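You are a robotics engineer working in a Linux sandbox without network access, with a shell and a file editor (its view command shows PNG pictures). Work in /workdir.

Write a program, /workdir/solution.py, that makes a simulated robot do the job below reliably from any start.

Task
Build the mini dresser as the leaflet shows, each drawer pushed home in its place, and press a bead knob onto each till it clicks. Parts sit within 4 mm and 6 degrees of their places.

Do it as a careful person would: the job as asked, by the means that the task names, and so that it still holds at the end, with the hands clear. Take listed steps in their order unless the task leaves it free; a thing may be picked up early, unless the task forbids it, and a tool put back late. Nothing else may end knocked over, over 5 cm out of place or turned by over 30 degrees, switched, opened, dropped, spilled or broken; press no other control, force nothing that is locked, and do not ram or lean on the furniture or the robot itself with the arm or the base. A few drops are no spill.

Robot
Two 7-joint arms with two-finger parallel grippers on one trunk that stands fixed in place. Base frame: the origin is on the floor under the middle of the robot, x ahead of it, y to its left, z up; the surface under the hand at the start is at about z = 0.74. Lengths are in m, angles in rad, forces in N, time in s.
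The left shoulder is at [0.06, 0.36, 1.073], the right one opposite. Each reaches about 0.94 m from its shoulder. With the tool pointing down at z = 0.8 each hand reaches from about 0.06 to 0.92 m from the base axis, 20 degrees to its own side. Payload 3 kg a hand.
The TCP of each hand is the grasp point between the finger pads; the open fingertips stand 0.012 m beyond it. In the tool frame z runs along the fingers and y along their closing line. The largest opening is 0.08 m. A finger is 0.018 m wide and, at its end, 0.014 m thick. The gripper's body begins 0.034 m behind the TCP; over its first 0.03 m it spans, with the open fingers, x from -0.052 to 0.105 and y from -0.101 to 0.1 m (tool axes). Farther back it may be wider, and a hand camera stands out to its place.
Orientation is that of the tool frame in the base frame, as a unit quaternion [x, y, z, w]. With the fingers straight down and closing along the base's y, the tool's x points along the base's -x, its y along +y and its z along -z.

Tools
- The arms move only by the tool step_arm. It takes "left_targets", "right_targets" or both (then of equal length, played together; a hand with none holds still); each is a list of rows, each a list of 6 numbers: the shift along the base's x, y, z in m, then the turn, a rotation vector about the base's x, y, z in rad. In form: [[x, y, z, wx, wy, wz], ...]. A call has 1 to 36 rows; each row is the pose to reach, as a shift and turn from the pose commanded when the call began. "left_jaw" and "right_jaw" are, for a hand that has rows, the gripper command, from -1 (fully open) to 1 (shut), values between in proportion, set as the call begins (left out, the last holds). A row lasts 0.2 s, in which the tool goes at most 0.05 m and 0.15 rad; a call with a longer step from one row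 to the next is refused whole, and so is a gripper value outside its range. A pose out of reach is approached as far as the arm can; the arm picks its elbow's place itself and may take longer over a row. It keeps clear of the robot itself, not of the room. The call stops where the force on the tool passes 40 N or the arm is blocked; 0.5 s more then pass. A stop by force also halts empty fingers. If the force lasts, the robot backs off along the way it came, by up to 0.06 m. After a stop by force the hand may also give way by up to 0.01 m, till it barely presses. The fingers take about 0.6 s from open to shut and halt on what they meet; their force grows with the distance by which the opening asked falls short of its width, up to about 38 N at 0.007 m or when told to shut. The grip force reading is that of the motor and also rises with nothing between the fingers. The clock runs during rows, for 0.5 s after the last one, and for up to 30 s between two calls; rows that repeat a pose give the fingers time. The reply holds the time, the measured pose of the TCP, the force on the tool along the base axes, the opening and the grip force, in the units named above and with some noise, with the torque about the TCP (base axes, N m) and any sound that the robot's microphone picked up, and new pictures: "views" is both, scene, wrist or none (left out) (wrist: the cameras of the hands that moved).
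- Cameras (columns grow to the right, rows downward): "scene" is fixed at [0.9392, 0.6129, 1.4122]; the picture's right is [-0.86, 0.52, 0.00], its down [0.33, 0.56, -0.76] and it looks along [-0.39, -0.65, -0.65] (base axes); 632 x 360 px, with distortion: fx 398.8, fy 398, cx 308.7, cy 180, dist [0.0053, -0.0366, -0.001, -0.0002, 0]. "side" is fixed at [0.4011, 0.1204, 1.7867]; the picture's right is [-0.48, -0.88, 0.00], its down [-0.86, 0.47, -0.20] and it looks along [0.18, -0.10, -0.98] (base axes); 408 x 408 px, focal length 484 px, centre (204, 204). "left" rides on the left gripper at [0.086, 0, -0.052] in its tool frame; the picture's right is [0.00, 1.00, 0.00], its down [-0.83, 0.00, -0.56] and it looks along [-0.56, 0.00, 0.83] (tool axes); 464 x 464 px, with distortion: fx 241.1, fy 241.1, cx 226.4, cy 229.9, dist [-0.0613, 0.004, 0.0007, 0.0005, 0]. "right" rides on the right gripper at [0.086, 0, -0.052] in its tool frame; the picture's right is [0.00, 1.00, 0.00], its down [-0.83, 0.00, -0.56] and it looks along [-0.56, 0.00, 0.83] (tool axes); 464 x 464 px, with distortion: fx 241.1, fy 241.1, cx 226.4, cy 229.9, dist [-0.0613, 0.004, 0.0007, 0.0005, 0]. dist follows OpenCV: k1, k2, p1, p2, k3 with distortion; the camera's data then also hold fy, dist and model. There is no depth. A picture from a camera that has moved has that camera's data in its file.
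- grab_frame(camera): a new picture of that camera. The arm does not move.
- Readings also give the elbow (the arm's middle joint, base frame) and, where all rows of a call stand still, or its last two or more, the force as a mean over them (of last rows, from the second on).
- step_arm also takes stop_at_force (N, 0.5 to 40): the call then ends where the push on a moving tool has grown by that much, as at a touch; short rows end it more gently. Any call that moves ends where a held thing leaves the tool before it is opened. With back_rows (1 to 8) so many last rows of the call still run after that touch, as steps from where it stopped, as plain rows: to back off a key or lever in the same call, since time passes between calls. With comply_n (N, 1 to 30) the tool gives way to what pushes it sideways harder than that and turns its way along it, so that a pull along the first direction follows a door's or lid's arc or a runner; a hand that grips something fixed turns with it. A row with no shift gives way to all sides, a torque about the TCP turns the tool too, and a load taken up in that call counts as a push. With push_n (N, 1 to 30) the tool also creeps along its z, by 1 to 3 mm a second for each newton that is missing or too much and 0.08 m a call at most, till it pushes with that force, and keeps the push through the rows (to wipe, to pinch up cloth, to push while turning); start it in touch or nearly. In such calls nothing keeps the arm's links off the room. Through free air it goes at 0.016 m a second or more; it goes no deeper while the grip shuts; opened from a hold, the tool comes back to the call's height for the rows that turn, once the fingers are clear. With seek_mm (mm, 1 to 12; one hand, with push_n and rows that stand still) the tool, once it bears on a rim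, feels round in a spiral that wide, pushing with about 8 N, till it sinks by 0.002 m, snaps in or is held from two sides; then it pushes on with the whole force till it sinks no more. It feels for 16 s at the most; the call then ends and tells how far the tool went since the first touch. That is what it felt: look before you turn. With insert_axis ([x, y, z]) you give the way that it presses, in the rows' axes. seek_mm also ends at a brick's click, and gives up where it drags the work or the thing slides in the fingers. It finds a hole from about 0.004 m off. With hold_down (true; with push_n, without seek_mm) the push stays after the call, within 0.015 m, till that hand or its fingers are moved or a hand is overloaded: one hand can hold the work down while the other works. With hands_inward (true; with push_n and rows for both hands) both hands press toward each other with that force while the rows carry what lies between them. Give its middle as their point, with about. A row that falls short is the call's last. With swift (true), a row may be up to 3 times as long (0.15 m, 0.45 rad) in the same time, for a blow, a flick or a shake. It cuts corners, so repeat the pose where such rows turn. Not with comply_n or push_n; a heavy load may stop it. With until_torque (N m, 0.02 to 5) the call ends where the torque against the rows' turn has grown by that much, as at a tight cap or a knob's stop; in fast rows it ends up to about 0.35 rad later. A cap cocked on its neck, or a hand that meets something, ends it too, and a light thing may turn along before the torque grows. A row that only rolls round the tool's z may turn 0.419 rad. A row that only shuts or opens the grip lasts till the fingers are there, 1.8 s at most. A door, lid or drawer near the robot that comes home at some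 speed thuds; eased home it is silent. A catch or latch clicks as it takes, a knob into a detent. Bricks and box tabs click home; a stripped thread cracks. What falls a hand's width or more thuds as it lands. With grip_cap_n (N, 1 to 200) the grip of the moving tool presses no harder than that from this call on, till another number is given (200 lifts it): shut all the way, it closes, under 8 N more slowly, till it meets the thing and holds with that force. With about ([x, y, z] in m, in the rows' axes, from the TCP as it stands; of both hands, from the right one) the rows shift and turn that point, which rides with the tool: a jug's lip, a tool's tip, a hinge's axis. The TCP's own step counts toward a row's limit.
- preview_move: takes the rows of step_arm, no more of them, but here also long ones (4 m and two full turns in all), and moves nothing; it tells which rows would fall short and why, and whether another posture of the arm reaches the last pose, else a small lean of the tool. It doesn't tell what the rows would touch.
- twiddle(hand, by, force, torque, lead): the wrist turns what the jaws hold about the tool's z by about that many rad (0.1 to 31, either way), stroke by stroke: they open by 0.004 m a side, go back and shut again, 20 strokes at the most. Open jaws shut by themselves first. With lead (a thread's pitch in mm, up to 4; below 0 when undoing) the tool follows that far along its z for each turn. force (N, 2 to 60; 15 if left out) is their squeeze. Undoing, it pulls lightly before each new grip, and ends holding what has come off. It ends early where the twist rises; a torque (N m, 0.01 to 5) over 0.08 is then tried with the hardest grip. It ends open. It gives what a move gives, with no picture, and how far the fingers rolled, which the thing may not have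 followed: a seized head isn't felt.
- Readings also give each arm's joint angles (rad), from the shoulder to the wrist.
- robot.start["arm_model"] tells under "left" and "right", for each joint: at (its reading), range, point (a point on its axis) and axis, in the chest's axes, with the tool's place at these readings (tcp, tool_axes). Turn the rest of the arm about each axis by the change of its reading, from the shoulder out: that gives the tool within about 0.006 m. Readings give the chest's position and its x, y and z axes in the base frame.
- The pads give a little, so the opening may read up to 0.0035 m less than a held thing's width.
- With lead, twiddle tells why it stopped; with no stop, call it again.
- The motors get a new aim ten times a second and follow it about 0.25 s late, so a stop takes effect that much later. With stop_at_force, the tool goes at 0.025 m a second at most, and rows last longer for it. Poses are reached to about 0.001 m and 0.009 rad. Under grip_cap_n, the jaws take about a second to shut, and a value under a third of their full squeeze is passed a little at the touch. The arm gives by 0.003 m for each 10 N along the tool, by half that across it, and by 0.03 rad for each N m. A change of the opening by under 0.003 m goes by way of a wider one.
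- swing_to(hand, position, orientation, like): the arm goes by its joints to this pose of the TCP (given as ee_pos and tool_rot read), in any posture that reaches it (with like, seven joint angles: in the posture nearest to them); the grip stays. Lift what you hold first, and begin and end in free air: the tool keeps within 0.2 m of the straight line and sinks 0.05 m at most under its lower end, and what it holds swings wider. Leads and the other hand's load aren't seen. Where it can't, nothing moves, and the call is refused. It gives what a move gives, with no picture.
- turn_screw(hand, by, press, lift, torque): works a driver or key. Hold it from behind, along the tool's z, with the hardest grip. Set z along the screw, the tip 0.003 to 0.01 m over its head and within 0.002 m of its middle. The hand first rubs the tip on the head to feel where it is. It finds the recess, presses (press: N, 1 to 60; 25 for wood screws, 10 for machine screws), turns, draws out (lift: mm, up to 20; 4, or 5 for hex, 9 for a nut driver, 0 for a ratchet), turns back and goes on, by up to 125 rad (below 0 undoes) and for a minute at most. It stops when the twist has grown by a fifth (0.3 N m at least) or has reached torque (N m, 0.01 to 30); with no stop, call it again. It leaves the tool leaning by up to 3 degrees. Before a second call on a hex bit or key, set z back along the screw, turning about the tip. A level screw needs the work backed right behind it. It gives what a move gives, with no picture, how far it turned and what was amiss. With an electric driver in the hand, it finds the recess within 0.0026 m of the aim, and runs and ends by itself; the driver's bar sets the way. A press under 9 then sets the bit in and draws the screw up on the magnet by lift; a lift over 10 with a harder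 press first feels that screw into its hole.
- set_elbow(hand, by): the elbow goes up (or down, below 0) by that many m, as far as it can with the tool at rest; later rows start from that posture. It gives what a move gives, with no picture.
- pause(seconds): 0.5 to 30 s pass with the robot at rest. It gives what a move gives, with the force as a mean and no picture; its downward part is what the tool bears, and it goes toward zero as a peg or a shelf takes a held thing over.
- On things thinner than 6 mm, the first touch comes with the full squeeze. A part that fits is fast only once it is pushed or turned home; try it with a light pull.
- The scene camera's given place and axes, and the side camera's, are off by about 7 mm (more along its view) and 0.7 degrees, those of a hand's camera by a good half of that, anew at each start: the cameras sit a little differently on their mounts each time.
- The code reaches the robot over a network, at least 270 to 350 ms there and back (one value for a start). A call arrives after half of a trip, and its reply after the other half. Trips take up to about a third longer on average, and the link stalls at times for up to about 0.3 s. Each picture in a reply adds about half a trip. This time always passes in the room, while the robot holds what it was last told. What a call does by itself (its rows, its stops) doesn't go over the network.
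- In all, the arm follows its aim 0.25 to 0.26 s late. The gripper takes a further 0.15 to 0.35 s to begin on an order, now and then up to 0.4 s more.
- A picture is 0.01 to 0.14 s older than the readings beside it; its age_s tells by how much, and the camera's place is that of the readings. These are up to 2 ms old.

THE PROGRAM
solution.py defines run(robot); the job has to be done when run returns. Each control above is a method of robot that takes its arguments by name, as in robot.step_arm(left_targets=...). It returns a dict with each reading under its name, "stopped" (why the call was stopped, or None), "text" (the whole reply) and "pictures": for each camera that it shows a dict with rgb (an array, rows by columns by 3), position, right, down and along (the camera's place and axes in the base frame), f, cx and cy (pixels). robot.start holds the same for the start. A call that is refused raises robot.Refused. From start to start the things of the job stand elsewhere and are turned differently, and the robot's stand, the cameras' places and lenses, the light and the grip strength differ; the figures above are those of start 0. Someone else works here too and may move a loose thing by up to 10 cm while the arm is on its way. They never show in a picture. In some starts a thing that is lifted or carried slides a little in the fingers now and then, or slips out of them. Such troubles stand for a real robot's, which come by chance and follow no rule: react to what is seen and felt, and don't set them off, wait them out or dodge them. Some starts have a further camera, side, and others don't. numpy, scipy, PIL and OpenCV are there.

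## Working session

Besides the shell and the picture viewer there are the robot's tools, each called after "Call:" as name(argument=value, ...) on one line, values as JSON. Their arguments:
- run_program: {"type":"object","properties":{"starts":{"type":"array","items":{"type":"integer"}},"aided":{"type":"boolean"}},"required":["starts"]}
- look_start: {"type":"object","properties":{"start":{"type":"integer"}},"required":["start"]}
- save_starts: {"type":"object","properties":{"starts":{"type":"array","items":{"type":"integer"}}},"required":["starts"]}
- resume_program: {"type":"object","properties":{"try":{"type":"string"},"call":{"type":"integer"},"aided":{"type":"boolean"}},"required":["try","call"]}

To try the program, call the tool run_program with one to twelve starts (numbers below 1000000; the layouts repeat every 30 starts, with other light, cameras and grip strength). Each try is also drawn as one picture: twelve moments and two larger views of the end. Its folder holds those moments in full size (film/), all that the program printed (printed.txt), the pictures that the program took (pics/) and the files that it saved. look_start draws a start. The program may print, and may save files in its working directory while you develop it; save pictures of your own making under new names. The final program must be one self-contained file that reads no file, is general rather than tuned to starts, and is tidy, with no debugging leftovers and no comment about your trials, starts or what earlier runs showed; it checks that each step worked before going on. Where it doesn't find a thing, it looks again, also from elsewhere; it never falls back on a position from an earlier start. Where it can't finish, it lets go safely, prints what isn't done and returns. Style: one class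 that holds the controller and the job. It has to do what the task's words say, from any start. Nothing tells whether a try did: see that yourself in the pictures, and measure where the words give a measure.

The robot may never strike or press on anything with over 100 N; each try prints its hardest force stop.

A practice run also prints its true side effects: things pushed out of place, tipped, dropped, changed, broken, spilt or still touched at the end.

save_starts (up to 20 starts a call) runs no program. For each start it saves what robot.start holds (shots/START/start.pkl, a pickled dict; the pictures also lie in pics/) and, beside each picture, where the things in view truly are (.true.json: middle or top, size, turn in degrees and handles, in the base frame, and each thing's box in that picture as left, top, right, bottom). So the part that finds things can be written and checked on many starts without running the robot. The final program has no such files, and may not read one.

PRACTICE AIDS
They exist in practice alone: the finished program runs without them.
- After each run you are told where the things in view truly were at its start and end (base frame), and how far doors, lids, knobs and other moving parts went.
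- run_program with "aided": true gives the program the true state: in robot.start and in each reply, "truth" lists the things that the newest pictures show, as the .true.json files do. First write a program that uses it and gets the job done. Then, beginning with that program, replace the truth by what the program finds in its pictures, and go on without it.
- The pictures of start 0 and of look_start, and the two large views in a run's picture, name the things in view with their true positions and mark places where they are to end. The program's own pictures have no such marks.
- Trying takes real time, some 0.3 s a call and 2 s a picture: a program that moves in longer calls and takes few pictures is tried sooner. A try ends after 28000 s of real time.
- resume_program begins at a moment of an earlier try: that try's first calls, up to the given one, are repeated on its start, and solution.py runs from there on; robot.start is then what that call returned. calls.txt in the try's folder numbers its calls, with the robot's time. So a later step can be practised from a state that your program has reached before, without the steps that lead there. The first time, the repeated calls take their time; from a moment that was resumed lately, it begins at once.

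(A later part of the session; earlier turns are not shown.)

```bash
cd /workdir/w; sed -n '421,$p' src/d_robot.py
```

```text
            self.feel(hand, raised(hand.aim, offset(hand.load.pose, target)[2] - 2), 4, pace)
            self.mark('lower', hand.load.name, offset(target, hand.load.pose), hand.force)  #DBG
            short = offset(target, hand.load.pose)[2]
            if short < 2:
                return True
            if not self.creep(raised(hand.pose, -min(short, 4)), 7, 90):
                break
        self.move(hand, self.bearing(hand, raised(target, height + 4)), pace=10)
        return False

    def release(self, hand, lift=50):
        self.open(hand, hand.clear)
        self.move(hand, raised(hand.aim, lift), pace=25)

    def back_off(self, opening):
        """Lets go at the dresser's front and draws the left hand straight back."""
        self.open(self.left, opening)
        self.move(self.left, moved(self.left.aim, -30 * MM * self.plinth.pose[:3, 0]), pace=15)

    def set_down(self, hand, target, height=22):
        """Puts the load down gently from a height, on whatever it meets first."""
        part = hand.load
        self.travel(hand, self.bearing(hand, raised(target, height)))
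        if not self.feel(hand, self.bearing(hand, raised(target, 5)), 3, 3):
            self.feel(hand, self.bearing(hand, raised(target, -2)), 3, 1.3)
        self.release(hand)
        part.pose = target

    def confirm(self, part, views, play):
        """Checks that a part sits in its place; play is the freedom that it has there."""
        if not (self.fit(part, views, play, (2.5, 1.5, 1.5), 0.6 * FOUND) or self.fit(part, views, play)):
            raise RuntimeError(f'the {part.name} is not seen in its place')
        if (apart(self.seat(part), part.pose) > (3, 4)).any():
            raise RuntimeError(f'the {part.name} is not home')

    # ------------------------------------------------------------ the steps

    @staticmethod
    def nudges(step):
        """Offsets to try in turn, in two directions."""
        return step * np.array([(0, 0), (0, 0), (0, 1), (0, -1), (-1, 0), (1, 0), (-1, 1), (-1, -1), (1, 1), (1, -1),
                                (-2, 0), (2, 0), (0, 2), (0, -2)])

    def park(self):
        self.travel(self.right, self.plinth.pose @ tool(self.suited(-40, -130), -300, 190))

    def stand_guard(self):
        """Puts the right hand where its camera sees the dresser from the side."""
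        self.travel(self.right, viewpoint(self.site(0, 0, 45), 410, self.suited(72, 55), self.suited(27, 33)), 80)

    def carry_panel(self, pose):
        """Carries a panel slowly and just clear of the racks and the plinth, so that it has no way to fall."""
        hand = self.left
        for rise in 2, 6, 10, 15:
            if not self.travel(hand, self.bearing(hand, pose), stop_at_force=3):
                return
            self.gauge(hand, self.watch())
            pose = raised(pose, rise)
            self.move(hand, self.bearing(hand, moved(pose, gap(pose, hand.load.pose)[:3] * (1, 1, 0))), pace=8)
        raise RuntimeError(f'something is in the way of the {hand.load.name}')

    def stand_panel(self, part):
        hand = self.left
        grips = ([tool(self.suited(25, 42), 0, 35, 180, self.suited(0, -10))] if part.name == 'back panel'
                 else [tool(-12, 0, 35, 0, tilt) for tilt in (self.suited(6, 14), 0)])
        self.stand_guard()
        self.pick(hand, part, lambda _: [(grip, 5, 24) for grip in grips], 24, at(y=-30))
        self.carry_panel(self.seat(part) @ at(x=-14, z=20))
        for shift in self.nudges(0.9):
            self.gauge(hand, self.watch())
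            if self.lower(self.seat(part) @ at(*shift), 18, 2):
                self.release(hand, 55)
                return self.confirm(part, self.watch(), (1.5, 1, 1, 1.5, 1, 1))
        raise RuntimeError(f'the {part.name} does not go into its groove')

    def bay(self, part, views):
        """A shelf's or drawer's seat, centred between the two uprights as they stand."""
        seat, sway = self.seat(part), []
        for name in 'middle panel', 'left panel' if part.seat[1, 3] > 0 else 'right panel':
            panel = self.kit[name]
            self.fit(panel, views, (0.5, 0.7, 0, 0.7, 0, 0.4), (3, 1.5, 1.5))
            front = np.array([-40 * MM, 0, part.seat[2, 3] - panel.seat[2, 3]])
            sway.append(apply(inverse(self.seat(panel)) @ panel.pose, front)[1] / MM)
        self.mark('sway', part.name, sway)  #DBG
        return seat @ at(y=np.clip(np.mean(sway), -2, 2))

    def entered(self, part):
        """Whether a shelf or drawer already lies in its bay, short of home."""
        x, y, z, *turn = offset(self.seat(part), part.pose)
        return self.left.load is not part and not part.loose and x > -42 and max(abs(y), abs(z), *np.abs(turn)) < 5

    def shelf_grips(self, part):
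        """Grips at an end, the far one first if the shelf is close to the robot; then others, to pick it up at all."""
        yaws = (0, 180) if (part.pose[0, 0] > 0) == (part.pose[0, 3] > 0.49) else (180, 0)
        slope = abs(part.pose[2, 1])
        grips = [at(yaw=yaw) @ tool(-37.5, 0, 4, 0, tilt) for yaw in yaws for tilt in (14, 11, 8) if slope < 0.05]
        heading = at(yaw=np.arctan2(-part.pose[0, 1], part.pose[1, 1]) / DEG)
        grips += [inverse(part.pose) @ moved(heading @ tool(0, 0, 4 - 27 * slope, yaw, tilt), apply(part.pose, x * X))
                  for tilt in (0, 25, -25) for x in np.array([0, -36, 36, -18, 18]) * MM for yaw in yaws]
        return [(grip, 54 * np.sqrt(1 - slope ** 2) + 5 * slope, 66) for grip in grips]

    def enter_shelf(self, part):
        hand = self.left
        self.pick(hand, part, self.shelf_grips, 15)
        if hand.hold[0, 0] > 0:
            self.turn_model(hand)
        if (apart(part.pose @ tool(-37.5, 0, 4, 0, 11), hand.pose) > 6).any():
            self.set_down(hand, part.stand @ at(yaw=0 if part.stand[:3, 0] @ part.pose[:3, 0] > 0 else 180))
            raise RuntimeError(f'the {part.name} had to be laid down for a better grip')
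        self.stand_guard()
        self.travel(hand, self.bearing(hand, self.seat(part) @ at(x=-100, z=4)))
        for dz, dy in self.nudges(1.2):
            views = self.watch()
            self.gauge(hand, views)
            bay = self.bay(part, views) @ at(0, dy, 2.5 + dz)
            self.move(hand, self.bearing(hand, bay @ at(x=-88)), pace=10)
            self.feel(hand, self.bearing(hand, bay @ at(x=-22)), 4, 4)
            self.mark('enter', part.name, offset(self.seat(part), part.pose), hand.force)  #DBG
            if offset(bay, part.pose)[0] > -25:
                self.move(hand, raised(hand.aim, -1.7 - dz), pace=1.5)
                return self.back_off(68)
            self.move(hand, self.bearing(hand, bay @ at(x=-100)), pace=15)
        raise RuntimeError(f'the {part.name} does not go onto its rails')

    def slide_shelf(self, part):
        hand = self.left
        if not self.entered(part):
            self.enter_shelf(part)
        self.travel(hand, self.seat(part) @ tool(-95, 0, 7.5, 0, 22), 10)
        self.move(hand, self.seat(part) @ tool(-59, 0, 7.5, 0, 22), pace=7, stop_at_force=4)
        self.creep(self.seat(part) @ tool(-55.3, 0, 7.5, 0, 22), 2)
        self.move(hand, self.seat(part) @ tool(-100, 0, 25, 0, 22), pace=25)
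        part.pose = self.seat(part)
        self.confirm(part, self.watch(), (3, 0.7, 0.5, 0.5, 0.5, 1))

    def top_grips(self, part):
        grips = [(tool(0, 0, 20, yaw), 13 if yaw % 180 else 44, 36 if yaw % 180 else 68) for yaw in (0, 90, 180, 270)]
        return sorted(grips, key=lambda grip: abs(coordinates(part.pose @ grip[0], -70)[3] + 60) - 2 * grip[1])

    def orient_top(self, part):
        """Shows the top's underside to the right camera, to learn on which side its back groove runs."""
        hand = self.left
        yaw = coordinates(hand.aim, -70)[3]
        for lean in 38, 50:
            self.travel(hand, self.plinth.pose @ tool(-145, 25, 75, np.clip(90 * round(yaw / 90), -180, 0), 0, -lean))
            view = self.look(self.right)
            self.fit(part, [view], (5, 5, 5, 2, 2, 2))
            back, front = (shade(view, part.pose, [(x + dx, y, -6) for dx in (-1.5, 0, 1.5)
                                                   for y in (-40, -30, -20, 20, 30, 40)]) for x in (41.5, -41.5))
            self.mark('under', back, front)  #DBG
            if min(back, front) < 0.85 * max(back, front):
                break
        else:
            raise RuntimeError('the grooves under the top are not seen')
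        if back > front:
            self.turn_model(hand)

    def panel_tops(self, views):
        """The top's seat, centred on the panels' upper edges as they stand."""
        shifts = []
        for panel in self.parts('panel'):
            self.fit(panel, views, (0.7, 0.7, 0.3, 1, 0.5, 0.4), (4, 2, 1.5))
            edge = panel.rest * MM * Z
            shifts.append((apply(panel.pose, edge) - apply(self.seat(panel), edge))[:2])
        self.mark('tops', np.array(shifts) / MM)  #DBG
        return moved(self.seat(self.kit['top']), np.r_[(np.min(shifts, 0) + np.max(shifts, 0)) / 2, 0])

    def fit_top(self, part):
        hand = self.left
        self.travel(self.right, viewpoint(self.site(-145, 10, 60), 330, self.suited(105, 85), 45), 80)
        self.pick(hand, part, self.top_grips, 25)
        self.orient_top(part)
        self.stand_guard()
        self.travel(hand, self.bearing(hand, self.seat(part) @ at(z=30)))
        for shift in self.nudges(1.0):
            views = self.watch()
            self.gauge(hand, views)
            if self.lower(self.panel_tops(views) @ at(*shift), 12, 1.2):
                self.release(hand, 50)
                return self.confirm(part, self.watch(), (2, 2, 1.5, 1.5, 1.5, 1.5))
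        raise RuntimeError('the top does not go onto the panels')

    def orient_knob(self, part, view):
        """Turns a bead's model so that its hole is at the right end, if the picture shows an end well."""
        eye = unit(offset(part.pose, view.camera)[:3])
        if abs(eye[0]) > 0.45:
            ring = [(8.5 * np.sign(eye[0]), np.cos(angle), np.sin(angle)) for angle in np.arange(8) * 45 * DEG]
            inner, outer = (shade(view, part.pose, np.array(ring) * (1, radius, radius)) for radius in (0.8, 3.8))
            self.mark('hole', part.name, inner / outer, eye[0])  #DBG
            if (inner < 0.6 * outer) != (eye[0] > 0):
                part.pose = part.pose @ at(yaw=180)
                self.fit(part, [view], (2, 2, 0, 0, 0, 3))
            part.oriented = True

    def stand_by(self):
        """Puts the left hand beside the dresser, leaning towards its front."""
        hand = self.left
        if abs(coordinates(hand.aim, -70)[3] - FRONT[0]) > 60 or coordinates(hand.aim, -70)[4] < 20:
            self.travel(hand, self.plinth.pose @ tool(-110, 30, 205, FRONT[0]))
            self.travel(hand, self.plinth.pose @ tool(-110, 30, 190, *FRONT))
        self.travel(hand, self.plinth.pose @ at(self.suited(-40, -100), 290, 130, 22) @ tool(0, 0, 0, *FRONT))

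    def loose_grips(self, part):
        """The right hand's grips on a drawer or a bead, those that need the least leaning and turning first."""
        if part.paint == 'brown':
            grips = [(tool(2, 0, 6.5, yaw), 16, 40) for yaw in (0, 180)]
            grips += [(tool(0, 0, 6.5, yaw), 17, 40) for yaw in (90, -90) if part.oriented]
            skew = offset(part.pose, self.plinth.pose)[5]
            last = [(tool(0, 0, 6.5, skew + yaw), 18.5, 40) for yaw in (0, 90, -90)]
        else:
            grips = [(tool(0, 0, 4, yaw), 52, 76) for yaw in (0, 180)]
            grips += [(tool(-35, 0, 17, yaw), 5, 26) for yaw in (90, -90)]
            last = [(tool(*wall, yaw + turn), 3, 22) for turn in (0, 180)
                    for *wall, yaw in ((44, 0, 10, -90), (5, 24.5, 10, 0), (5, -24.5, 10, 0))]

        def turning(grip):
            now, then = (abs(coordinates(pose @ grip[0], 70)[3] - 15) for pose in (part.pose, self.plinth.pose))
            return max(now, then) if part.oriented else now

        leans = self.suited(-14, 0), 18, 29, -28, -42
        return [(grip @ at(pitch=-lean), *rest) for choice in (grips, last) for lean in leans
                for grip, *rest in sorted(choice, key=turning)]

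    def shift(self, target, part):
        self.stand_by()
        self.pick(self.right, part, self.loose_grips, 12)
        self.set_down(self.right, target, 12)

    def make_way(self, part):
        """Moves a drawer that stands in front of this one aside, so that none is carried over another."""
        for other in self.parts('drawer') if not part.handled else ():
            x, y, _ = gap(part.pose, other.pose)[:3] / MM
            aside = copy(other)
            aside.pose = moved(other.pose, -90 * MM * Y)
            if x < -60 and abs(y) < 55 and clearance([aside], self.around(other)) > 15 * MM:
                self.attempt(partial(self.shift, aside.pose), other)

    def pass_over(self, part):
        """The right hand brings a part in front of the dresser and, if it can, turns it straight."""
        hand = self.right
        self.stand_by()
        self.pick(hand, part, self.loose_grips, 14, at(x=30 if part.paint == 'brown' else 0))
        for yaw in 0, 90, -90, 180:
            spots = [self.plinth.pose @ at(x, y, part.rest - self.plinth.rest, yaw) for x, y in HANDOVERS]
            for spot in sorted(spots, key=lambda spot: -min(self.room(hand, self.bearing(hand, spot), 80), 15)):
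                if self.can_work(hand, self.bearing(hand, spot), hand.clear, part):
                    self.set_down(hand, spot)
                    return self.park()
        raise RuntimeError(f'there is no free place for the {part.name}')

    def enter_drawer(self, part):
        hand = self.left
        self.pass_over(part)
        self.pick(hand, part, lambda _: [(tool(-35, 0, 4, *FRONT), 54, 80)], 15)
        self.travel(hand, self.bearing(hand, self.seat(part) @ at(x=-112, z=3)))
        for dz, dy in self.nudges(1.0):
            view = self.look(hand)
            self.register(view)
            if (self.gauge(hand, [view]) > (9, 9)).any():
                raise RuntimeError(f'the {part.name} has slid in the fingers')
            bay = self.bay(part, [view]) @ at(0, dy, 2.4 + dz)
            self.move(hand, self.bearing(hand, bay @ at(x=-96)), pace=10)
            self.feel(hand, self.bearing(hand, bay @ at(x=-22)), 4, 4)
            self.mark('enter', part.name, offset(self.seat(part), part.pose), hand.force)  #DBG
            if offset(bay, part.pose)[0] > -30:
                self.back_off(68)
                return bay @ at(0, -dy, -2.4 - dz)
            self.move(hand, self.bearing(hand, bay @ at(x=-112)), pace=15)
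        raise RuntimeError(f'the {part.name} does not go into its bay')

    def face(self, part):
        """A picture of the dresser's front, around a part's place."""
        view = self.look(self.left, moved(self.plinth.pose @ tool(-150, 0, 10, *FRONT), part.seat[:3, 3] * (0, 1, 0.8)))
        self.register(view)
        return view

    def insert_drawer(self, part):
        """Slides a drawer in by its front plate, then steers it home by its peg."""
        hand = self.left
        bay = self.bay(part, [self.face(part)]) if self.entered(part) else self.enter_drawer(part)
        pinch = tool(-52.5, 0, 3.3, *FRONT)
        self.travel(hand, bay @ at(-34) @ pinch, 16)
        self.move(hand, bay @ at(-11) @ pinch, pace=6, stop_at_force=4)
        self.creep(bay @ at(-8) @ pinch, 2.5)
        self.open(hand, 0)
        bay = raised(bay, gap(bay @ pinch, hand.pose)[2] / MM + 0.3)
        for dy in 0, 0.6, -0.6, 1.2, -1.2, 0, 1.8, -1.8:
            self.creep(bay @ at(-0.3, dy) @ pinch, 2.5)
            reached = hand.pose @ inverse(pinch)
            self.mark('home', part.name, dy, offset(bay, reached), hand.force, hand.opening)  #DBG
            if offset(bay, reached)[0] > -2:
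                break
            self.move(hand, moved(hand.aim, -3 * MM * bay[:3, 0]), pace=1.5)
        self.back_off(14)
        part.pose = self.seat(part) @ at(offset(bay, reached)[0])
        self.confirm(part, [self.face(part)], (2, 0.7, 0.3, 0.3, 0.5, 1))

    def thread_knob(self, part):
        """Fetches a bead and feels for the peg with its hole. Returns the bead's place on the peg."""
        hand, drawer = self.left, self.kit[part.name.replace('knob', 'drawer')]
        self.pass_over(part)
        self.pick(hand, part, lambda _: [(KNOB_GRIP, 16, 40)] if part.oriented else [], 12)
        for count, (dz, dy) in enumerate(self.nudges(0.8)):
            if count % 5 == 0:
                self.travel(hand, self.bearing(hand, self.seat(part) @ at(x=-75)))
                view = self.look(hand)
                self.register(view)
                self.fit(drawer, [view], (1.5, 1, 0.1, 0, 0, 0.7), (4, 2, 1.5))
                if (self.gauge(hand, [view]) > (3, 8)).any():
                    raise RuntimeError(f'the {part.name} has slid in the fingers')
            peg = self.seat(part) @ at(0, offset(self.seat(part), drawer.pose @ at(x=-44))[1] + dy, dz)
            self.move(hand, self.bearing(hand, peg @ at(x=-10.5)), pace=15)
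            if self.creep(self.bearing(hand, peg @ at(x=-3)), 2.5):
                return peg
            self.mark('peg', part.name, offset(self.seat(part), part.pose), (dy, dz), hand.force, self.clicked)  #DBG
            self.move(hand, moved(hand.aim, offset(part.pose, peg @ at(x=-11))[0] * MM * peg[:3, 0]), pace=3)
        self.move(hand, self.bearing(hand, self.seat(part) @ at(x=-40)), pace=20)
        raise RuntimeError(f'the {part.name} does not go onto its peg')

    def regrip_knob(self, part):
        """Takes hold of a bead that already sits on its peg, and pushes it and the drawer back to their places."""
        hand = self.left
        self.fit(part, [self.face(part)], (5, 0.7, 0.3, 0, 0.5, 1), (12, 6, 3, 1.5))
        goal = part.pose @ KNOB_GRIP
        self.travel(hand, moved(goal, -25 * MM * part.pose[:3, 0]), 22)
        self.move(hand, moved(goal, -4 * MM * part.pose[:3, 0]), pace=4, stop_at_force=3)
        self.trim(hand, goal)
        self.open(hand, 0)
        if abs(hand.opening - 16) > 3:
            part.loose = True
            self.back_off(21)
            raise RuntimeError(f'the {part.name} is not on its peg')
        self.take(hand, part, goal, 21)
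        clicked, self.clicked = self.clicked, False
        self.creep(self.bearing(hand, self.seat(part)), 5)
        self.clicked |= clicked

    def press_knob(self, part):
        """Presses a bead onto its peg, a little harder each time, till it clicks."""
        hand = self.left
        if self.entered(part):
            self.regrip_knob(part)
            peg = self.seat(part)
        else:
            self.clicked = False
            peg = self.thread_knob(part)
        for force, (dz, dy) in zip((5, 7, 7, 9, 9, 11), self.nudges(0.6)):
            self.creep(self.bearing(hand, peg @ at(8, dy, dz)), force)
            self.mark('peg', part.name, offset(self.seat(part), part.pose), (dy, dz), hand.force, self.clicked)  #DBG
            if self.clicked:
                break
            self.move(hand, moved(hand.aim, -2 * MM * peg[:3, 0]), pace=2)
        self.trim(hand, self.bearing(hand, part.pose @ at(y=offset(part.pose, self.seat(part))[1])))
        self.back_off(21)
        part.pose = self.seat(part)
        if not self.clicked:
            raise RuntimeError(f'the {part.name} has not clicked')
        self.confirm(part, [self.face(part)], (3, 0.7, 0.3, 0, 0.5, 1))

    # ------------------------------------------------------------ the job

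    def attempt(self, step, part):
        """Runs a step till it works. Returns whether it did."""
        for count in range(ATTEMPTS):
            try:
                self.mark('step', part.name, count)  #DBG
                step(part)
                return True
            except (RuntimeError, self.robot.Refused) as setback:
                print(f'{part.name}: {setback}')
                self.mark('setback', part.name, str(setback))  #DBG
                self.let_go(count == ATTEMPTS - 1 or 'top' in self.built)
        return False

    def add(self, step, part):
        """Builds a part in, unless that is done. Returns whether it is in its place."""
        if part.name not in self.built and self.attempt(step, part):
            self.built.append(part.name)
        return part.name in self.built

    def let_go(self, unload):
        """Frees the hands after a setback; a load goes back to where it was taken from."""
        for hand in self.hands:
            with suppress(RuntimeError, self.robot.Refused):
                if hand.load and unload:
                    self.set_down(hand, hand.source, 60)

    def parts(self, kind):
        return [part for part in self.kit.values() if part.name.endswith(kind)]

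    def assemble(self):
        self.survey()
        self.find_carcass()
        for step, kind in (self.stand_panel, 'panel'), (self.slide_shelf, 'shelf'), (self.fit_top, 'top'):
            for part in self.parts(kind):
                if not self.add(step, part):
                    return
        self.stand_by()
        self.search(self.right, self.parts('drawer') + self.parts('knob'),
                    [viewpoint(self.site(*point), distance, 0, -12) for point, distance in (
                        ((-55, -240, 0), 260), ((-40, -335, -10), 190), ((-110, -335, -10), 190))])
        for part in 2 * self.parts('drawer'):
            self.make_way(part)
            self.add(self.insert_drawer, part)
        for part, drawer in 2 * list(zip(self.parts('knob'), self.parts('drawer'))):
            if drawer.name in self.built:
                self.add(self.press_knob, part)

    def run(self):
        try:
            self.assemble()
        except (RuntimeError, self.robot.Refused) as setback:
            print(setback)
        for hand in self.hands if self.plinth.pose is not None else ():
            with suppress(RuntimeError, self.robot.Refused):
                turn = coordinates(hand.aim, -70 * hand.side)[3:]
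                self.travel(hand, self.plinth.pose @ tool(self.suited(-40, -110), 280 * hand.side, 190, *turn))
        missing = [name for name in list(self.kit)[1:] if name not in self.built]
        print('Not done: ' + ', '.join(missing) if missing else 'The dresser is built.')

    def mark(self, *what):  #DBG
        self.robot.mark(*what)  #DBG

    def note(self, kind, part, before, score, views):  #DBG
        self.mark(kind, part.name, before, part.pose, score, [view.number for view in views], {other.name: other.pose for other in self.around()})  #DBG


def run(robot):
    robot = _Rec(robot)  #DBG
    try: DresserBuilder(robot).run()  #DBG
    finally: robot.save()  #DBG
    return  #DBG
    DresserBuilder(robot).run()
```

```bash
cd /workdir/w; cp -r src src_023; python build.py carcass "{'shelf':0.9,'top':0.8,'most':3,'attempts':25}"
```

```text
1424 lines
```

Call:
run_program(starts=[210,212,213,216,218,219])

```text
start 210: the program ran to its end; ended at 968 s after 591 calls; force stops 0; side effects: none; picture: runs/023_start210/film.png
truly, at the start (base frame, m): side panel middle [0.71, 0.232, 0.805], turned 0.0 degrees; middle panel middle [0.71, 0.185, 0.805], turned 0.0 degrees; side panel middle [0.71, 0.138, 0.805], turned -180.0 degrees; wide panel middle [0.62, 0.185, 0.805], turned -90.0 degrees; card shelf middle [0.7, 0.33, 0.759], turned -90.0 degrees; card shelf middle [0.575, 0.33, 0.759], turned -90.0 degrees; dresser top middle [0.51, -0.033, 0.761], turned -176.0 degrees; card drawer middle [0.568, -0.25, 0.769], turned -90.0 degrees; card drawer middle [0.693, -0.16, 0.769], turned -90.0 degrees; card drawer middle [0.568, -0.16, 0.769], turned -90.0 degrees; card drawer middle [0.693, -0.25, 0.769], turned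 -90.0 degrees; bead knob middle [0.712, -0.34, 0.756], turned -90.0 degrees; bead knob middle [0.652, -0.34, 0.756], turned -90.0 degrees; bead knob middle [0.592, -0.34, 0.756], turned -90.0 degrees; bead knob middle [0.532, -0.34, 0.756], turned -90.0 degrees; mini dresser board middle [0.615, -0.005, 0.75], turned -90.0 degrees
truly, at the end (base frame, m): side panel middle [0.706, 0.053, 0.809], turned -3.0 degrees; middle panel middle [0.703, -0.006, 0.809], turned -3.0 degrees; side panel middle [0.701, -0.062, 0.809], turned 177.0 degrees; wide panel middle [0.75, -0.007, 0.809], turned -93.0 degrees; card shelf middle [0.66, 0.027, 0.788], turned -93.0 degrees; card shelf middle [0.702, -0.035, 0.812], turned -93.0 degrees; dresser top middle [0.532, -0.026, 0.761], turned -179.0 degrees; card drawer middle [0.58, -0.245, 0.769], turned -93.0 degrees; card drawer middle [0.709, -0.161, 0.769], turned -93.0 degrees; card drawer middle [0.584, -0.155, 0.769], turned -93.0 degrees; card drawer middle [0.704, -0.25, 0.769], turned -93.0 degrees; bead knob middle [0.718, -0.341, 0.756], turned -93.0 degrees; bead knob middle [0.659, -0.338, 0.756], turned -93.0 degrees; bead knob middle [0.599, -0.336, 0.756], turned -93.0 degrees; bead knob middle [0.539, -0.333, 0.756], turned -93.0 degrees; mini dresser board middle [0.638, -0.002, 0.75], turned -93.0 degrees
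right shelf: the right shelf slipped out of the fingers
right shelf: the right shelf had to be laid down for a better grip
right shelf: the right shelf slipped out of the fingers
right shelf: the right shelf had to be laid down for a better grip
right shelf: the right shelf slipped out of the fingers
right shelf: the fingers did not close on the right shelf
right shelf: the right shelf had to be laid down for a better grip
left shelf: the left shelf slipped out of the fingers
left shelf: the left shelf slipped out of the fingers
left shelf: the left shelf slipped out of the fingers
left shelf: the left shelf slipped out of the fingers
left shelf: the fingers did not close on the left shelf
left shelf: the fingers did not close on the left shelf
left shelf: the fingers did not close on the left shelf
left shelf: the fingers did not close on the left shelf
left shelf: the fingers did not close on the left shelf
left shelf: the fingers did not close on the left shelf
left shelf: the left shelf had to be laid down for a better grip
left shelf: the left shelf slipped out of the fingers
left shelf: the left shelf had to be laid down for a better grip
left shelf: the left shelf is not seen in its place
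left shelf: the left shelf is not seen in its place
left shelf: the left shelf is not seen in its place
left shelf: the left shelf is not seen in its place
left shelf: the left shelf is not seen in its place
left shelf: the left shelf is not seen in its place
left shelf: the left shelf is not seen in its place
left shelf: the left shelf is not seen in its place
left shelf: the left shelf is not seen in its place
left shelf: the left shelf is not seen in its place
left shelf: the left shelf is not seen in its place
left shelf: the left shelf is not seen in its place
Not done: left shelf, top, pink drawer, teal drawer, orange drawer, blue drawer, pink knob, teal knob, orange knob, blue knob

start 212: the program ran to its end; ended at 1460 s after 649 calls; force stops 0; side effects: none; picture: runs/023_start212/film.png
truly, at the start (base frame, m): side panel middle [0.56, 0.282, 0.805], turned 0.0 degrees; middle panel middle [0.56, 0.235, 0.805], turned 0.0 degrees; side panel middle [0.56, 0.188, 0.805], turned -180.0 degrees; wide panel middle [0.47, 0.235, 0.805], turned -90.0 degrees; card shelf middle [0.55, 0.38, 0.759], turned -90.0 degrees; card shelf middle [0.425, 0.38, 0.759], turned -90.0 degrees; dresser top middle [0.338, 0.125, 0.761], turned 87.0 degrees; card drawer middle [0.418, -0.2, 0.769], turned -90.0 degrees; card drawer middle [0.543, -0.11, 0.769], turned -90.0 degrees; card drawer middle [0.418, -0.11, 0.769], turned -90.0 degrees; card drawer middle [0.543, -0.2, 0.769], turned -90.0 degrees; bead knob middle [0.562, -0.29, 0.756], turned -90.0 degrees; bead knob middle [0.502, -0.29, 0.756], turned -90.0 degrees; bead knob middle [0.442, -0.29, 0.756], turned -90.0 degrees; bead knob middle [0.382, -0.29, 0.756], turned -90.0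 degrees; grooved plinth middle [0.535, 0.045, 0.757], turned -90.0 degrees
truly, at the end (base frame, m): side panel middle [0.529, 0.104, 0.809], turned 0.0 degrees; middle panel middle [0.53, 0.046, 0.809], turned 0.0 degrees; side panel middle [0.53, -0.012, 0.809], turned -180.0 degrees; wide panel middle [0.576, 0.046, 0.809], turned -90.0 degrees; card shelf middle [0.531, 0.077, 0.813], turned 90.0 degrees; card shelf middle [0.531, 0.016, 0.813], turned -90.0 degrees; dresser top middle [0.432, 0.041, 0.822], turned -37.0 degrees; card drawer middle [0.418, -0.2, 0.769], turned -90.0 degrees; card drawer middle [0.543, -0.11, 0.769], turned -90.0 degrees; card drawer middle [0.418, -0.11, 0.769], turned -90.0 degrees; card drawer middle [0.543, -0.2, 0.769], turned -90.0 degrees; bead knob middle [0.502, -0.29, 0.756], turned -90.0 degrees; bead knob middle [0.442, -0.29, 0.756], turned -90.0 degrees; bead knob middle [0.382, -0.29, 0.756], turned -90.0 degrees; mini dresser board middle [0.465, 0.045, 0.75], turned -90.0 degrees; grooved plinth middle [0.535, 0.046, 0.757], turned -90.0 degrees
right shelf: the right shelf slipped out of the fingers
right shelf: the right shelf slipped out of the fingers
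right shelf: the right shelf had to be laid down for a better grip
right shelf: the right shelf slipped out of the fingers
left shelf: the left shelf slipped out of the fingers
left shelf: the left shelf had to be laid down for a better grip
left shelf: the left shelf slipped out of the fingers
left shelf: the left shelf slipped out of the fingers
top: the top slipped out of the fingers
top: the top slipped out of the fingers
top: the top slipped out of the fingers
top: could not find the top
top: could not find the top
top: could not find the top
top: could not find the top
top: could not find the top
top: could not find the top
top: could not find the top
top: could not find the top
top: could not find the top
top: could not find the top
top: could not find the top
top: could not find the top
top: could not find the top
top: could not find the top
top: could not find the top
top: could not find the top
top: could not find the top
top: could not find the top
top: could not find the top
top: could not find the top
top: could not find the top
top: could not find the top
Not done: top, pink drawer, teal drawer, orange drawer, blue drawer, pink knob, teal knob, orange knob, blue knob

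start 213: the program ran to its end; ended at 845 s after 480 calls; force stops 0; side effects: none; picture: runs/023_start213/film.png
truly, at the start (base frame, m): side panel middle [0.76, 0.282, 0.805], turned 0.0 degrees; middle panel middle [0.76, 0.235, 0.805], turned 0.0 degrees; side panel middle [0.76, 0.188, 0.805], turned -180.0 degrees; wide panel middle [0.67, 0.235, 0.805], turned -90.0 degrees; card shelf middle [0.75, 0.38, 0.759], turned -90.0 degrees; card shelf middle [0.625, 0.38, 0.759], turned -90.0 degrees; dresser top middle [0.572, 0.071, 0.761], turned -27.0 degrees; card drawer middle [0.618, -0.2, 0.769], turned -90.0 degrees; card drawer middle [0.743, -0.11, 0.769], turned -90.0 degrees; card drawer middle [0.618, -0.11, 0.769], turned -90.0 degrees; card drawer middle [0.743, -0.2, 0.769], turned -90.0 degrees; bead knob middle [0.762, -0.29, 0.756], turned -90.0 degrees; bead knob middle [0.702, -0.29, 0.756], turned -90.0 degrees; bead knob middle [0.642, -0.29, 0.756], turned -90.0 degrees; bead knob middle [0.582, -0.29, 0.756], turned -90.0 degrees; mini dresser board middle [0.665, 0.045, 0.75], turned -90.0 degrees
truly, at the end (base frame, m): side panel middle [0.731, 0.103, 0.809], turned 0.0 degrees; middle panel middle [0.731, 0.045, 0.809], turned 0.0 degrees; side panel middle [0.73, -0.013, 0.809], turned 180.0 degrees; wide panel middle [0.777, 0.044, 0.809], turned -90.0 degrees; card shelf middle [0.75, 0.38, 0.759], turned -90.0 degrees; card shelf middle [0.631, 0.063, 0.768], turned -94.0 degrees; dresser top middle [0.572, 0.071, 0.761], turned -27.0 degrees; card drawer middle [0.618, -0.2, 0.769], turned -90.0 degrees; card drawer middle [0.743, -0.11, 0.769], turned -90.0 degrees; card drawer middle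 [0.618, -0.11, 0.769], turned -90.0 degrees; card drawer middle [0.743, -0.2, 0.769], turned -90.0 degrees; bead knob middle [0.762, -0.29, 0.756], turned -90.0 degrees; bead knob middle [0.702, -0.29, 0.756], turned -90.0 degrees; bead knob middle [0.642, -0.29, 0.756], turned -90.0 degrees; bead knob middle [0.582, -0.29, 0.756], turned -90.0 degrees; mini dresser board middle [0.665, 0.045, 0.75], turned -90.0 degrees
right shelf: the right shelf slipped out of the fingers
right shelf: could not find the right shelf
right shelf: could not find the right shelf
right shelf: could not find the right shelf
right shelf: could not find the right shelf
right shelf: could not find the right shelf
right shelf: could not find the right shelf
right shelf: could not find the right shelf
right shelf: could not find the right shelf
right shelf: could not find the right shelf
right shelf: could not find the right shelf
right shelf: could not find the right shelf
right shelf: could not find the right shelf
right shelf: could not find the right shelf
right shelf: could not find the right shelf
right shelf: could not find the right shelf
right shelf: could not find the right shelf
right shelf: could not find the right shelf
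right shelf: could not find the right shelf
right shelf: could not find the right shelf
right shelf: could not find the right shelf
right shelf: could not find the right shelf
right shelf: could not find the right shelf
right shelf: could not find the right shelf
right shelf: could not find the right shelf
Not done: right shelf, left shelf, top, pink drawer, teal drawer, orange drawer, blue drawer, pink knob, teal knob, orange knob, blue knob

start 216: the program ran to its end; ended at 2293 s after 1306 calls; force stops 1, the hardest at 40 N; side effects: none; picture: runs/023_start216/film.png
truly, at the start (base frame, m): side panel middle [0.66, 0.332, 0.805], turned 0.0 degrees; middle panel middle [0.66, 0.285, 0.805], turned 0.0 degrees; side panel middle [0.66, 0.238, 0.805], turned -180.0 degrees; wide panel middle [0.57, 0.285, 0.805], turned -90.0 degrees; card shelf middle [0.65, 0.43, 0.759], turned -90.0 degrees; card shelf middle [0.525, 0.43, 0.759], turned -90.0 degrees; dresser top middle [0.424, 0.262, 0.761], turned 91.0 degrees; card drawer middle [0.518, -0.15, 0.769], turned -90.0 degrees; card drawer middle [0.643, -0.06, 0.769], turned -90.0 degrees; card drawer middle [0.518, -0.06, 0.769], turned -90.0 degrees; card drawer middle [0.643, -0.15, 0.769], turned -90.0 degrees; bead knob middle [0.662, -0.24, 0.756], turned -90.0 degrees; bead knob middle [0.602, -0.24, 0.756], turned -90.0 degrees; bead knob middle [0.542, -0.24, 0.756], turned -90.0 degrees; bead knob middle [0.482, -0.24, 0.756], turned -90.0 degrees; mini dresser board middle [0.565, 0.095, 0.75], turned -90.0 degrees
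truly, at the end (base frame, m): side panel middle [0.682, 0.137, 0.809], turned -34.0 degrees; middle panel middle [0.65, 0.088, 0.809], turned -34.0 degrees; side panel middle [0.617, 0.04, 0.809], turned 146.0 degrees; wide panel middle [0.69, 0.062, 0.809], turned -124.0 degrees; card shelf middle [0.648, 0.429, 0.759], turned -90.0 degrees; card shelf middle [0.636, 0.06, 0.812], turned 56.0 degrees; dresser top middle [0.425, 0.262, 0.761], turned 91.0 degrees; card drawer middle [0.519, -0.15, 0.769], turned -90.0 degrees; card drawer middle [0.644, -0.06, 0.769], turned -90.0 degrees; card drawer middle [0.519, -0.06, 0.769], turned -90.0 degrees; card drawer middle [0.644, -0.15, 0.769], turned -90.0 degrees; bead knob middle [0.663, -0.24, 0.756], turned -90.0 degrees; bead knob middle [0.603, -0.24, 0.756], turned -90.0 degrees; bead knob middle [0.543, -0.24, 0.756], turned -90.0 degrees; bead knob middle [0.483, -0.24, 0.756], turned -90.0 degrees; mini dresser board middle [0.566, 0.095, 0.75], turned -90.0 degrees
right shelf: the right shelf slipped out of the fingers
right shelf: the fingers did not close on the right shelf
right shelf: the right shelf had to be laid down for a better grip
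right shelf: the right shelf slipped out of the fingers
right shelf: the fingers did not close on the right shelf
right shelf: the left arm was stopped
right shelf: the fingers did not close on the right shelf
right shelf: the fingers did not close on the right shelf
right shelf: the right shelf had to be laid down for a better grip
right shelf: the right shelf slipped out of the fingers
left shelf: the left shelf slipped out of the fingers
left shelf: the left shelf slipped out of the fingers
left shelf: the left shelf slipped out of the fingers
left shelf: could not find the left shelf
left shelf: could not find the left shelf
left shelf: could not find the left shelf
left shelf: could not find the left shelf
left shelf: could not find the left shelf
left shelf: the left shelf had to be laid down for a better grip
left shelf: the left shelf slipped out of the fingers
left shelf: the left shelf does not go onto its rails
left shelf: the left shelf had to be laid down for a better grip
left shelf: the left shelf does not go onto its rails
left shelf: the left shelf does not go onto its rails
left shelf: the left shelf had to be laid down for a better grip
left shelf: the left shelf does not go onto its rails
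left shelf: the left shelf does not go onto its rails
left shelf: the left shelf does not go onto its rails
left shelf: the left shelf had to be laid down for a better grip
left shelf: the left shelf does not go onto its rails
left shelf: the left shelf does not go onto its rails
left shelf: the left shelf does not go onto its rails
left shelf: the left shelf had to be laid down for a better grip
left shelf: the left shelf does not go onto its rails
left shelf: the left shelf does not go onto its rails
Not done: left shelf, top, pink drawer, teal drawer, orange drawer, blue drawer, pink knob, teal knob, orange knob, blue knob

start 218: the program ran to its end; ended at 762 s after 483 calls; force stops 0; side effects: none; picture: runs/023_start218/film.png
truly, at the start (base frame, m): side panel middle [0.76, 0.332, 0.805], turned 0.0 degrees; middle panel middle [0.76, 0.285, 0.805], turned 0.0 degrees; side panel middle [0.76, 0.238, 0.805], turned -180.0 degrees; wide panel middle [0.67, 0.285, 0.805], turned -90.0 degrees; card shelf middle [0.75, 0.43, 0.759], turned -90.0 degrees; card shelf middle [0.625, 0.43, 0.759], turned -90.0 degrees; dresser top middle [0.584, 0.188, 0.761], turned -87.0 degrees; card drawer middle [0.618, -0.15, 0.769], turned -90.0 degrees; card drawer middle [0.743, -0.06, 0.769], turned -90.0 degrees; card drawer middle [0.618, -0.06, 0.769], turned -90.0 degrees; card drawer middle [0.743, -0.15, 0.769], turned -90.0 degrees; bead knob middle [0.761, -0.24, 0.756], turned -90.0 degrees; bead knob middle [0.701, -0.24, 0.756], turned -90.0 degrees; bead knob middle [0.641, -0.24, 0.756], turned -90.0 degrees; bead knob middle [0.581, -0.24, 0.756], turned -90.0 degrees; grooved plinth middle [0.735, 0.095, 0.757], turned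 -90.0 degrees
truly, at the end (base frame, m): side panel middle [0.73, 0.152, 0.809], turned 0.0 degrees; middle panel middle [0.73, 0.095, 0.809], turned 0.0 degrees; side panel middle [0.729, 0.036, 0.809], turned 180.0 degrees; wide panel middle [0.776, 0.094, 0.809], turned -90.0 degrees; card shelf middle [0.75, 0.43, 0.759], turned -90.0 degrees; card shelf middle [0.627, 0.43, 0.76], turned -90.0 degrees; dresser top middle [0.566, 0.324, 0.761], turned -77.0 degrees; card drawer middle [0.618, -0.15, 0.769], turned -90.0 degrees; card drawer middle [0.743, -0.06, 0.769], turned -90.0 degrees; card drawer middle [0.618, -0.06, 0.769], turned -90.0 degrees; card drawer middle [0.743, -0.15, 0.769], turned -90.0 degrees; bead knob middle [0.762, -0.24, 0.756], turned -90.0 degrees; bead knob middle [0.702, -0.24, 0.756], turned -90.0 degrees; bead knob middle [0.642, -0.24, 0.756], turned -90.0 degrees; bead knob middle [0.582, -0.24, 0.756], turned -90.0 degrees; mini dresser board middle [0.665, 0.095, 0.75], turned -90.0 degrees
right shelf: the right shelf slipped out of the fingers
right shelf: the right shelf had to be laid down for a better grip
right shelf: the right shelf had to be laid down for a better grip
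right shelf: the right shelf had to be laid down for a better grip
right shelf: the right shelf had to be laid down for a better grip
right shelf: the right shelf had to be laid down for a better grip
right shelf: the right shelf had to be laid down for a better grip
right shelf: the right shelf had to be laid down for a better grip
right shelf: the right shelf had to be laid down for a better grip
right shelf: the right shelf had to be laid down for a better grip
right shelf: the right shelf had to be laid down for a better grip
right shelf: the right shelf had to be laid down for a better grip
right shelf: the right shelf had to be laid down for a better grip
right shelf: the right shelf had to be laid down for a better grip
right shelf: the right shelf had to be laid down for a better grip
right shelf: the right shelf had to be laid down for a better grip
right shelf: the right shelf had to be laid down for a better grip
right shelf: the right shelf had to be laid down for a better grip
right shelf: the right shelf had to be laid down for a better grip
right shelf: the right shelf had to be laid down for a better grip
right shelf: the right shelf had to be laid down for a better grip
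right shelf: the right shelf had to be laid down for a better grip
right shelf: the right shelf had to be laid down for a better grip
right shelf: the right shelf had to be laid down for a better grip
right shelf: the right shelf had to be laid down for a better grip
Not done: right shelf, left shelf, top, pink drawer, teal drawer, orange drawer, blue drawer, pink knob, teal knob, orange knob, blue knob

start 219: the program ran to its end; ended at 778 s after 444 calls; force stops 0; side effects: none; picture: runs/023_start219/film.png
truly, at the start (base frame, m): side panel middle [0.61, 0.232, 0.805], turned 0.0 degrees; middle panel middle [0.61, 0.185, 0.805], turned 0.0 degrees; side panel middle [0.61, 0.138, 0.805], turned -180.0 degrees; wide panel middle [0.52, 0.185, 0.805], turned -90.0 degrees; card shelf middle [0.6, 0.33, 0.759], turned -90.0 degrees; card shelf middle [0.475, 0.33, 0.759], turned -90.0 degrees; dresser top middle [0.434, 0.053, 0.761], turned -96.0 degrees; card drawer middle [0.468, -0.25, 0.769], turned -90.0 degrees; card drawer middle [0.593, -0.16, 0.769], turned -90.0 degrees; card drawer middle [0.468, -0.16, 0.769], turned -90.0 degrees; card drawer middle [0.593, -0.25, 0.769], turned -90.0 degrees; bead knob middle [0.612, -0.34, 0.756], turned -90.0 degrees; bead knob middle [0.552, -0.34, 0.756], turned -90.0 degrees; bead knob middle [0.492, -0.34, 0.756], turned -90.0 degrees; bead knob middle [0.432, -0.34, 0.756], turned -90.0 degrees; mini dresser leaflet middle [0.809, 0.063, 0.873], turned -86.0 degrees
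truly, at the end (base frame, m): side panel middle [0.584, 0.135, 0.809], turned -3.0 degrees; middle panel middle [0.581, 0.077, 0.809], turned -3.0 degrees; side panel middle [0.578, 0.019, 0.809], turned 177.0 degrees; wide panel middle [0.628, 0.075, 0.809], turned -93.0 degrees; card shelf middle [0.558, -0.033, 0.771], turned -89.0 degrees; card shelf middle [0.477, 0.33, 0.77], turned 87.0 degrees; dresser top middle [0.444, 0.325, 0.761], turned -110.0 degrees; card drawer middle [0.461, -0.162, 0.769], turned -93.0 degrees; card drawer middle [0.587, -0.08, 0.769], turned -93.0 degrees; card drawer middle [0.465, -0.074, 0.769], turned -92.0 degrees; card drawer middle [0.582, -0.169, 0.769], turned -94.0 degrees; bead knob middle [0.598, -0.26, 0.756], turned -93.0 degrees; bead knob middle [0.539, -0.258, 0.756], turned -92.0 degrees; bead knob middle [0.481, -0.254, 0.756], turned -93.0 degrees; bead knob middle [0.422, -0.251, 0.756], turned -92.0 degrees; mini dresser board middle [0.517, 0.081, 0.75], turned -93.0 degrees
right shelf: the right shelf slipped out of the fingers
right shelf: the right shelf had to be laid down for a better grip
right shelf: the right shelf slipped out of the fingers
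right shelf: the right shelf had to be laid down for a better grip
right shelf: the right shelf slipped out of the fingers
right shelf: the right shelf had to be laid down for a better grip
right shelf: the right shelf had to be laid down for a better grip
right shelf: the fingers did not close on the right shelf
right shelf: the right shelf is not seen in its place
right shelf: the right shelf is not seen in its place
right shelf: the right shelf is not seen in its place
right shelf: the right shelf is not seen in its place
right shelf: the right shelf is not seen in its place
right shelf: the right shelf is not seen in its place
right shelf: the right shelf is not seen in its place
right shelf: the right shelf is not seen in its place
right shelf: the right shelf is not seen in its place
right shelf: the right shelf is not seen in its place
right shelf: the right shelf is not seen in its place
right shelf: the right shelf is not seen in its place
right shelf: the right shelf is not seen in its place
right shelf: the right shelf is not seen in its place
right shelf: the right shelf is not seen in its place
right shelf: the right shelf is not seen in its place
right shelf: the right shelf is not seen in its place
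Not done: right shelf, left shelf, top, pink drawer, teal drawer, orange drawer, blue drawer, pink knob, teal knob, orange knob, blue knob
```

```bash
cd /workdir/w; cat lv.py; ls ../runs | tail -30; ls ../runs/023_start219
```

```text
# lv.py run [regex of step] [-a all calls] [-f fits]
import sys,re
from vt import *
np.set_printoptions(suppress=True,precision=1,linewidth=200,formatter={'float':lambda x:'%.1f'%x})
def extra(t): return ' | '.join(l for l in t.split('\n') if not l.startswith(('left_','right_','chest','time_s','stops so far','left joints','right joints'))).replace('the force on the tool changed by as much as was asked','TOUCH').split('; the commanded')[0]
def show(run,pat='.',allc=False,fits=False):
    L=load(run,False); step='survey'; n=-1; P=np.eye(4); K=make_kit(); truth=None
    for e in L:
        if e[0]!='mark':
            n+=1; r=e[2]
            if r.get('pictures'): truth=r.get('truth')
            if not re.search(pat,step): continue
            t=r.get('refused') or extra(r.get('text',''))
            if e[0]=='step_arm':
                h='left' if 'left_targets' in e[1] else 'right'
                if 'refused' in r: print('  #%d'%n,t); continue
                if allc or (t and 'TOUCH' not in t) :
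                    T=frame(r[h+'_ee_pos'],Rot.from_quat(r[h+'_tool_rot']).as_matrix())
                    print('  #%d %.0fs %s r%d'%(n,r['time_s'],h[0],len(e[1][h+'_targets'])),coordinates(inverse(P)@T,-70 if h=='left' else 70),'F',np.array(r[h+'_wrist_force']),'w%.1f'%(r[h+'_gripper_width']*1e3),t[:230],('q '+str(np.round(r[h+'_joint angles'],2).tolist())) if t and 'TOUCH' not in t and 'heard' not in t else '')
            elif e[0]=='preview_move' and 'short' in t: print('  #%d preview'%n,t[:200])
            continue
        a=e[2]
        if a[0]=='step': step=a[1]
        if a[0] in('cal','fit') and a[1]=='plinth' and a[3] is not None: P=a[3]
        if not re.search(pat,step): continue
        if a[0] in('aim','view','anchor','short','mount'): continue
        if a[0] in('fit','spot','cal'):
            if fits or a[4]<0.4 or a[0]=='spot':
                ref=P@K[a[1]].seat; o=offset(ref,a[3]); tr=''
                if truth:
                    c=apply(a[3],(K[a[1]].corners.min(0)+K[a[1]].corners.max(0))/2); t=min(truth,key=lambda t:np.linalg.norm(t['centre']-c)); tr='err %s'%((c-t['centre'])*1e3)
                print('   %s %s %.2f v%s'%(a[0],a[1],a[4],a[5]),'seat' if abs(o[:3]).max()<120 else 'at',o if abs(o[:3]).max()<120 else offset(P,a[3]),tr)
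        else: print(('#%d '%n if a[0]=='step' else '   ')+' '.join(str(np.array(x)).replace('\n','') if not isinstance(x,(str,float,np.floating)) else ('%.2f'%x if not isinstance(x,str) else x) for x in a))
def pic(run,num,name=None,reach=None,s=2,kind=None):
    L=load(run,False); K=make_kit(); files={c:sorted(glob.glob('/workdir/runs/%s/pics/*_%s.png'%(run,c)),key=lambda f:int(os.path.basename(f).split('_')[0])) for c in('left','right')}
    pics={}; V=None; best=None
    for e in L:
        if e[0]!='mark':
            for c,p in (e[2].get('pictures') or {}).items():
                if c in files: pics[c]=(p,files[c].pop(0))
        elif e[2][0]=='view' and e[2][1]==num:
            a=e[2]; p,f=pics[a[2]]; p=dict(p,rgb=cv2.imread(f)[...,::-1].copy()); V=develop(p); V.raw=p['rgb']; V.camera=a[3]; V.file=f
            for pose,o in a[4]: b=copy(hand_shape(round(o))); b.pose=pose; V.blind.append(b)
        elif e[2][0]=='anchor' and e[2][1]==num: V.camera=e[2][2]
        elif e[2][0] in('fit','spot','cal') and num in e[2][5] and (name is None or e[2][1]==name): best=e[2]
    if best:
        for k,p in best[6].items(): K[k].pose=p
        it=K[best[1]]; it.pose=best[3]; it.prior=best[2]
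        return V,it,[k for k in K.values() if k.pose is not None and k is not it]
    return V,None,[]
def over(run,num,name=None,s=2,half=None,gain=1):
    V,it,oth=pic(run,num,name)
    im=draw(V,[it],oth,s=s) if it else cv2.resize(V.raw,None,fx=s,fy=s)
    if gain!=1: im=(255*(im/255.)**(1/gain)).astype(np.uint8)
    if half:
        c=np.clip(project(V,it.pose[None,:3,3])[0].astype(int),half,464-half); im=im[(c[1]-half)*s:(c[1]+half)*s,(c[0]-half)*s:(c[0]+half)*s]
    return im[::-1,::-1]
if __name__=='__main__':
    A=[a for a in sys.argv[1:] if a[0]!='-']
    show(A[0],A[1] if A[1:] else '.','-a' in sys.argv,'-f' in sys.argv)
019_start156
019_start183
019_start186
019_start60
019_start95
020_start210
020_start211
020_start212
020_start213
020_start214
020_start215
020_start216
020_start217
020_start218
020_start219
020_start220
020_start221
021_start214
022_start210
022_start212
022_start213
022_start216
022_start218
022_start219
023_start210
023_start212
023_start213
023_start216
023_start218
023_start219
calls.txt
film
film.png
log.pkl
pics
printed.txt
solution.py
```

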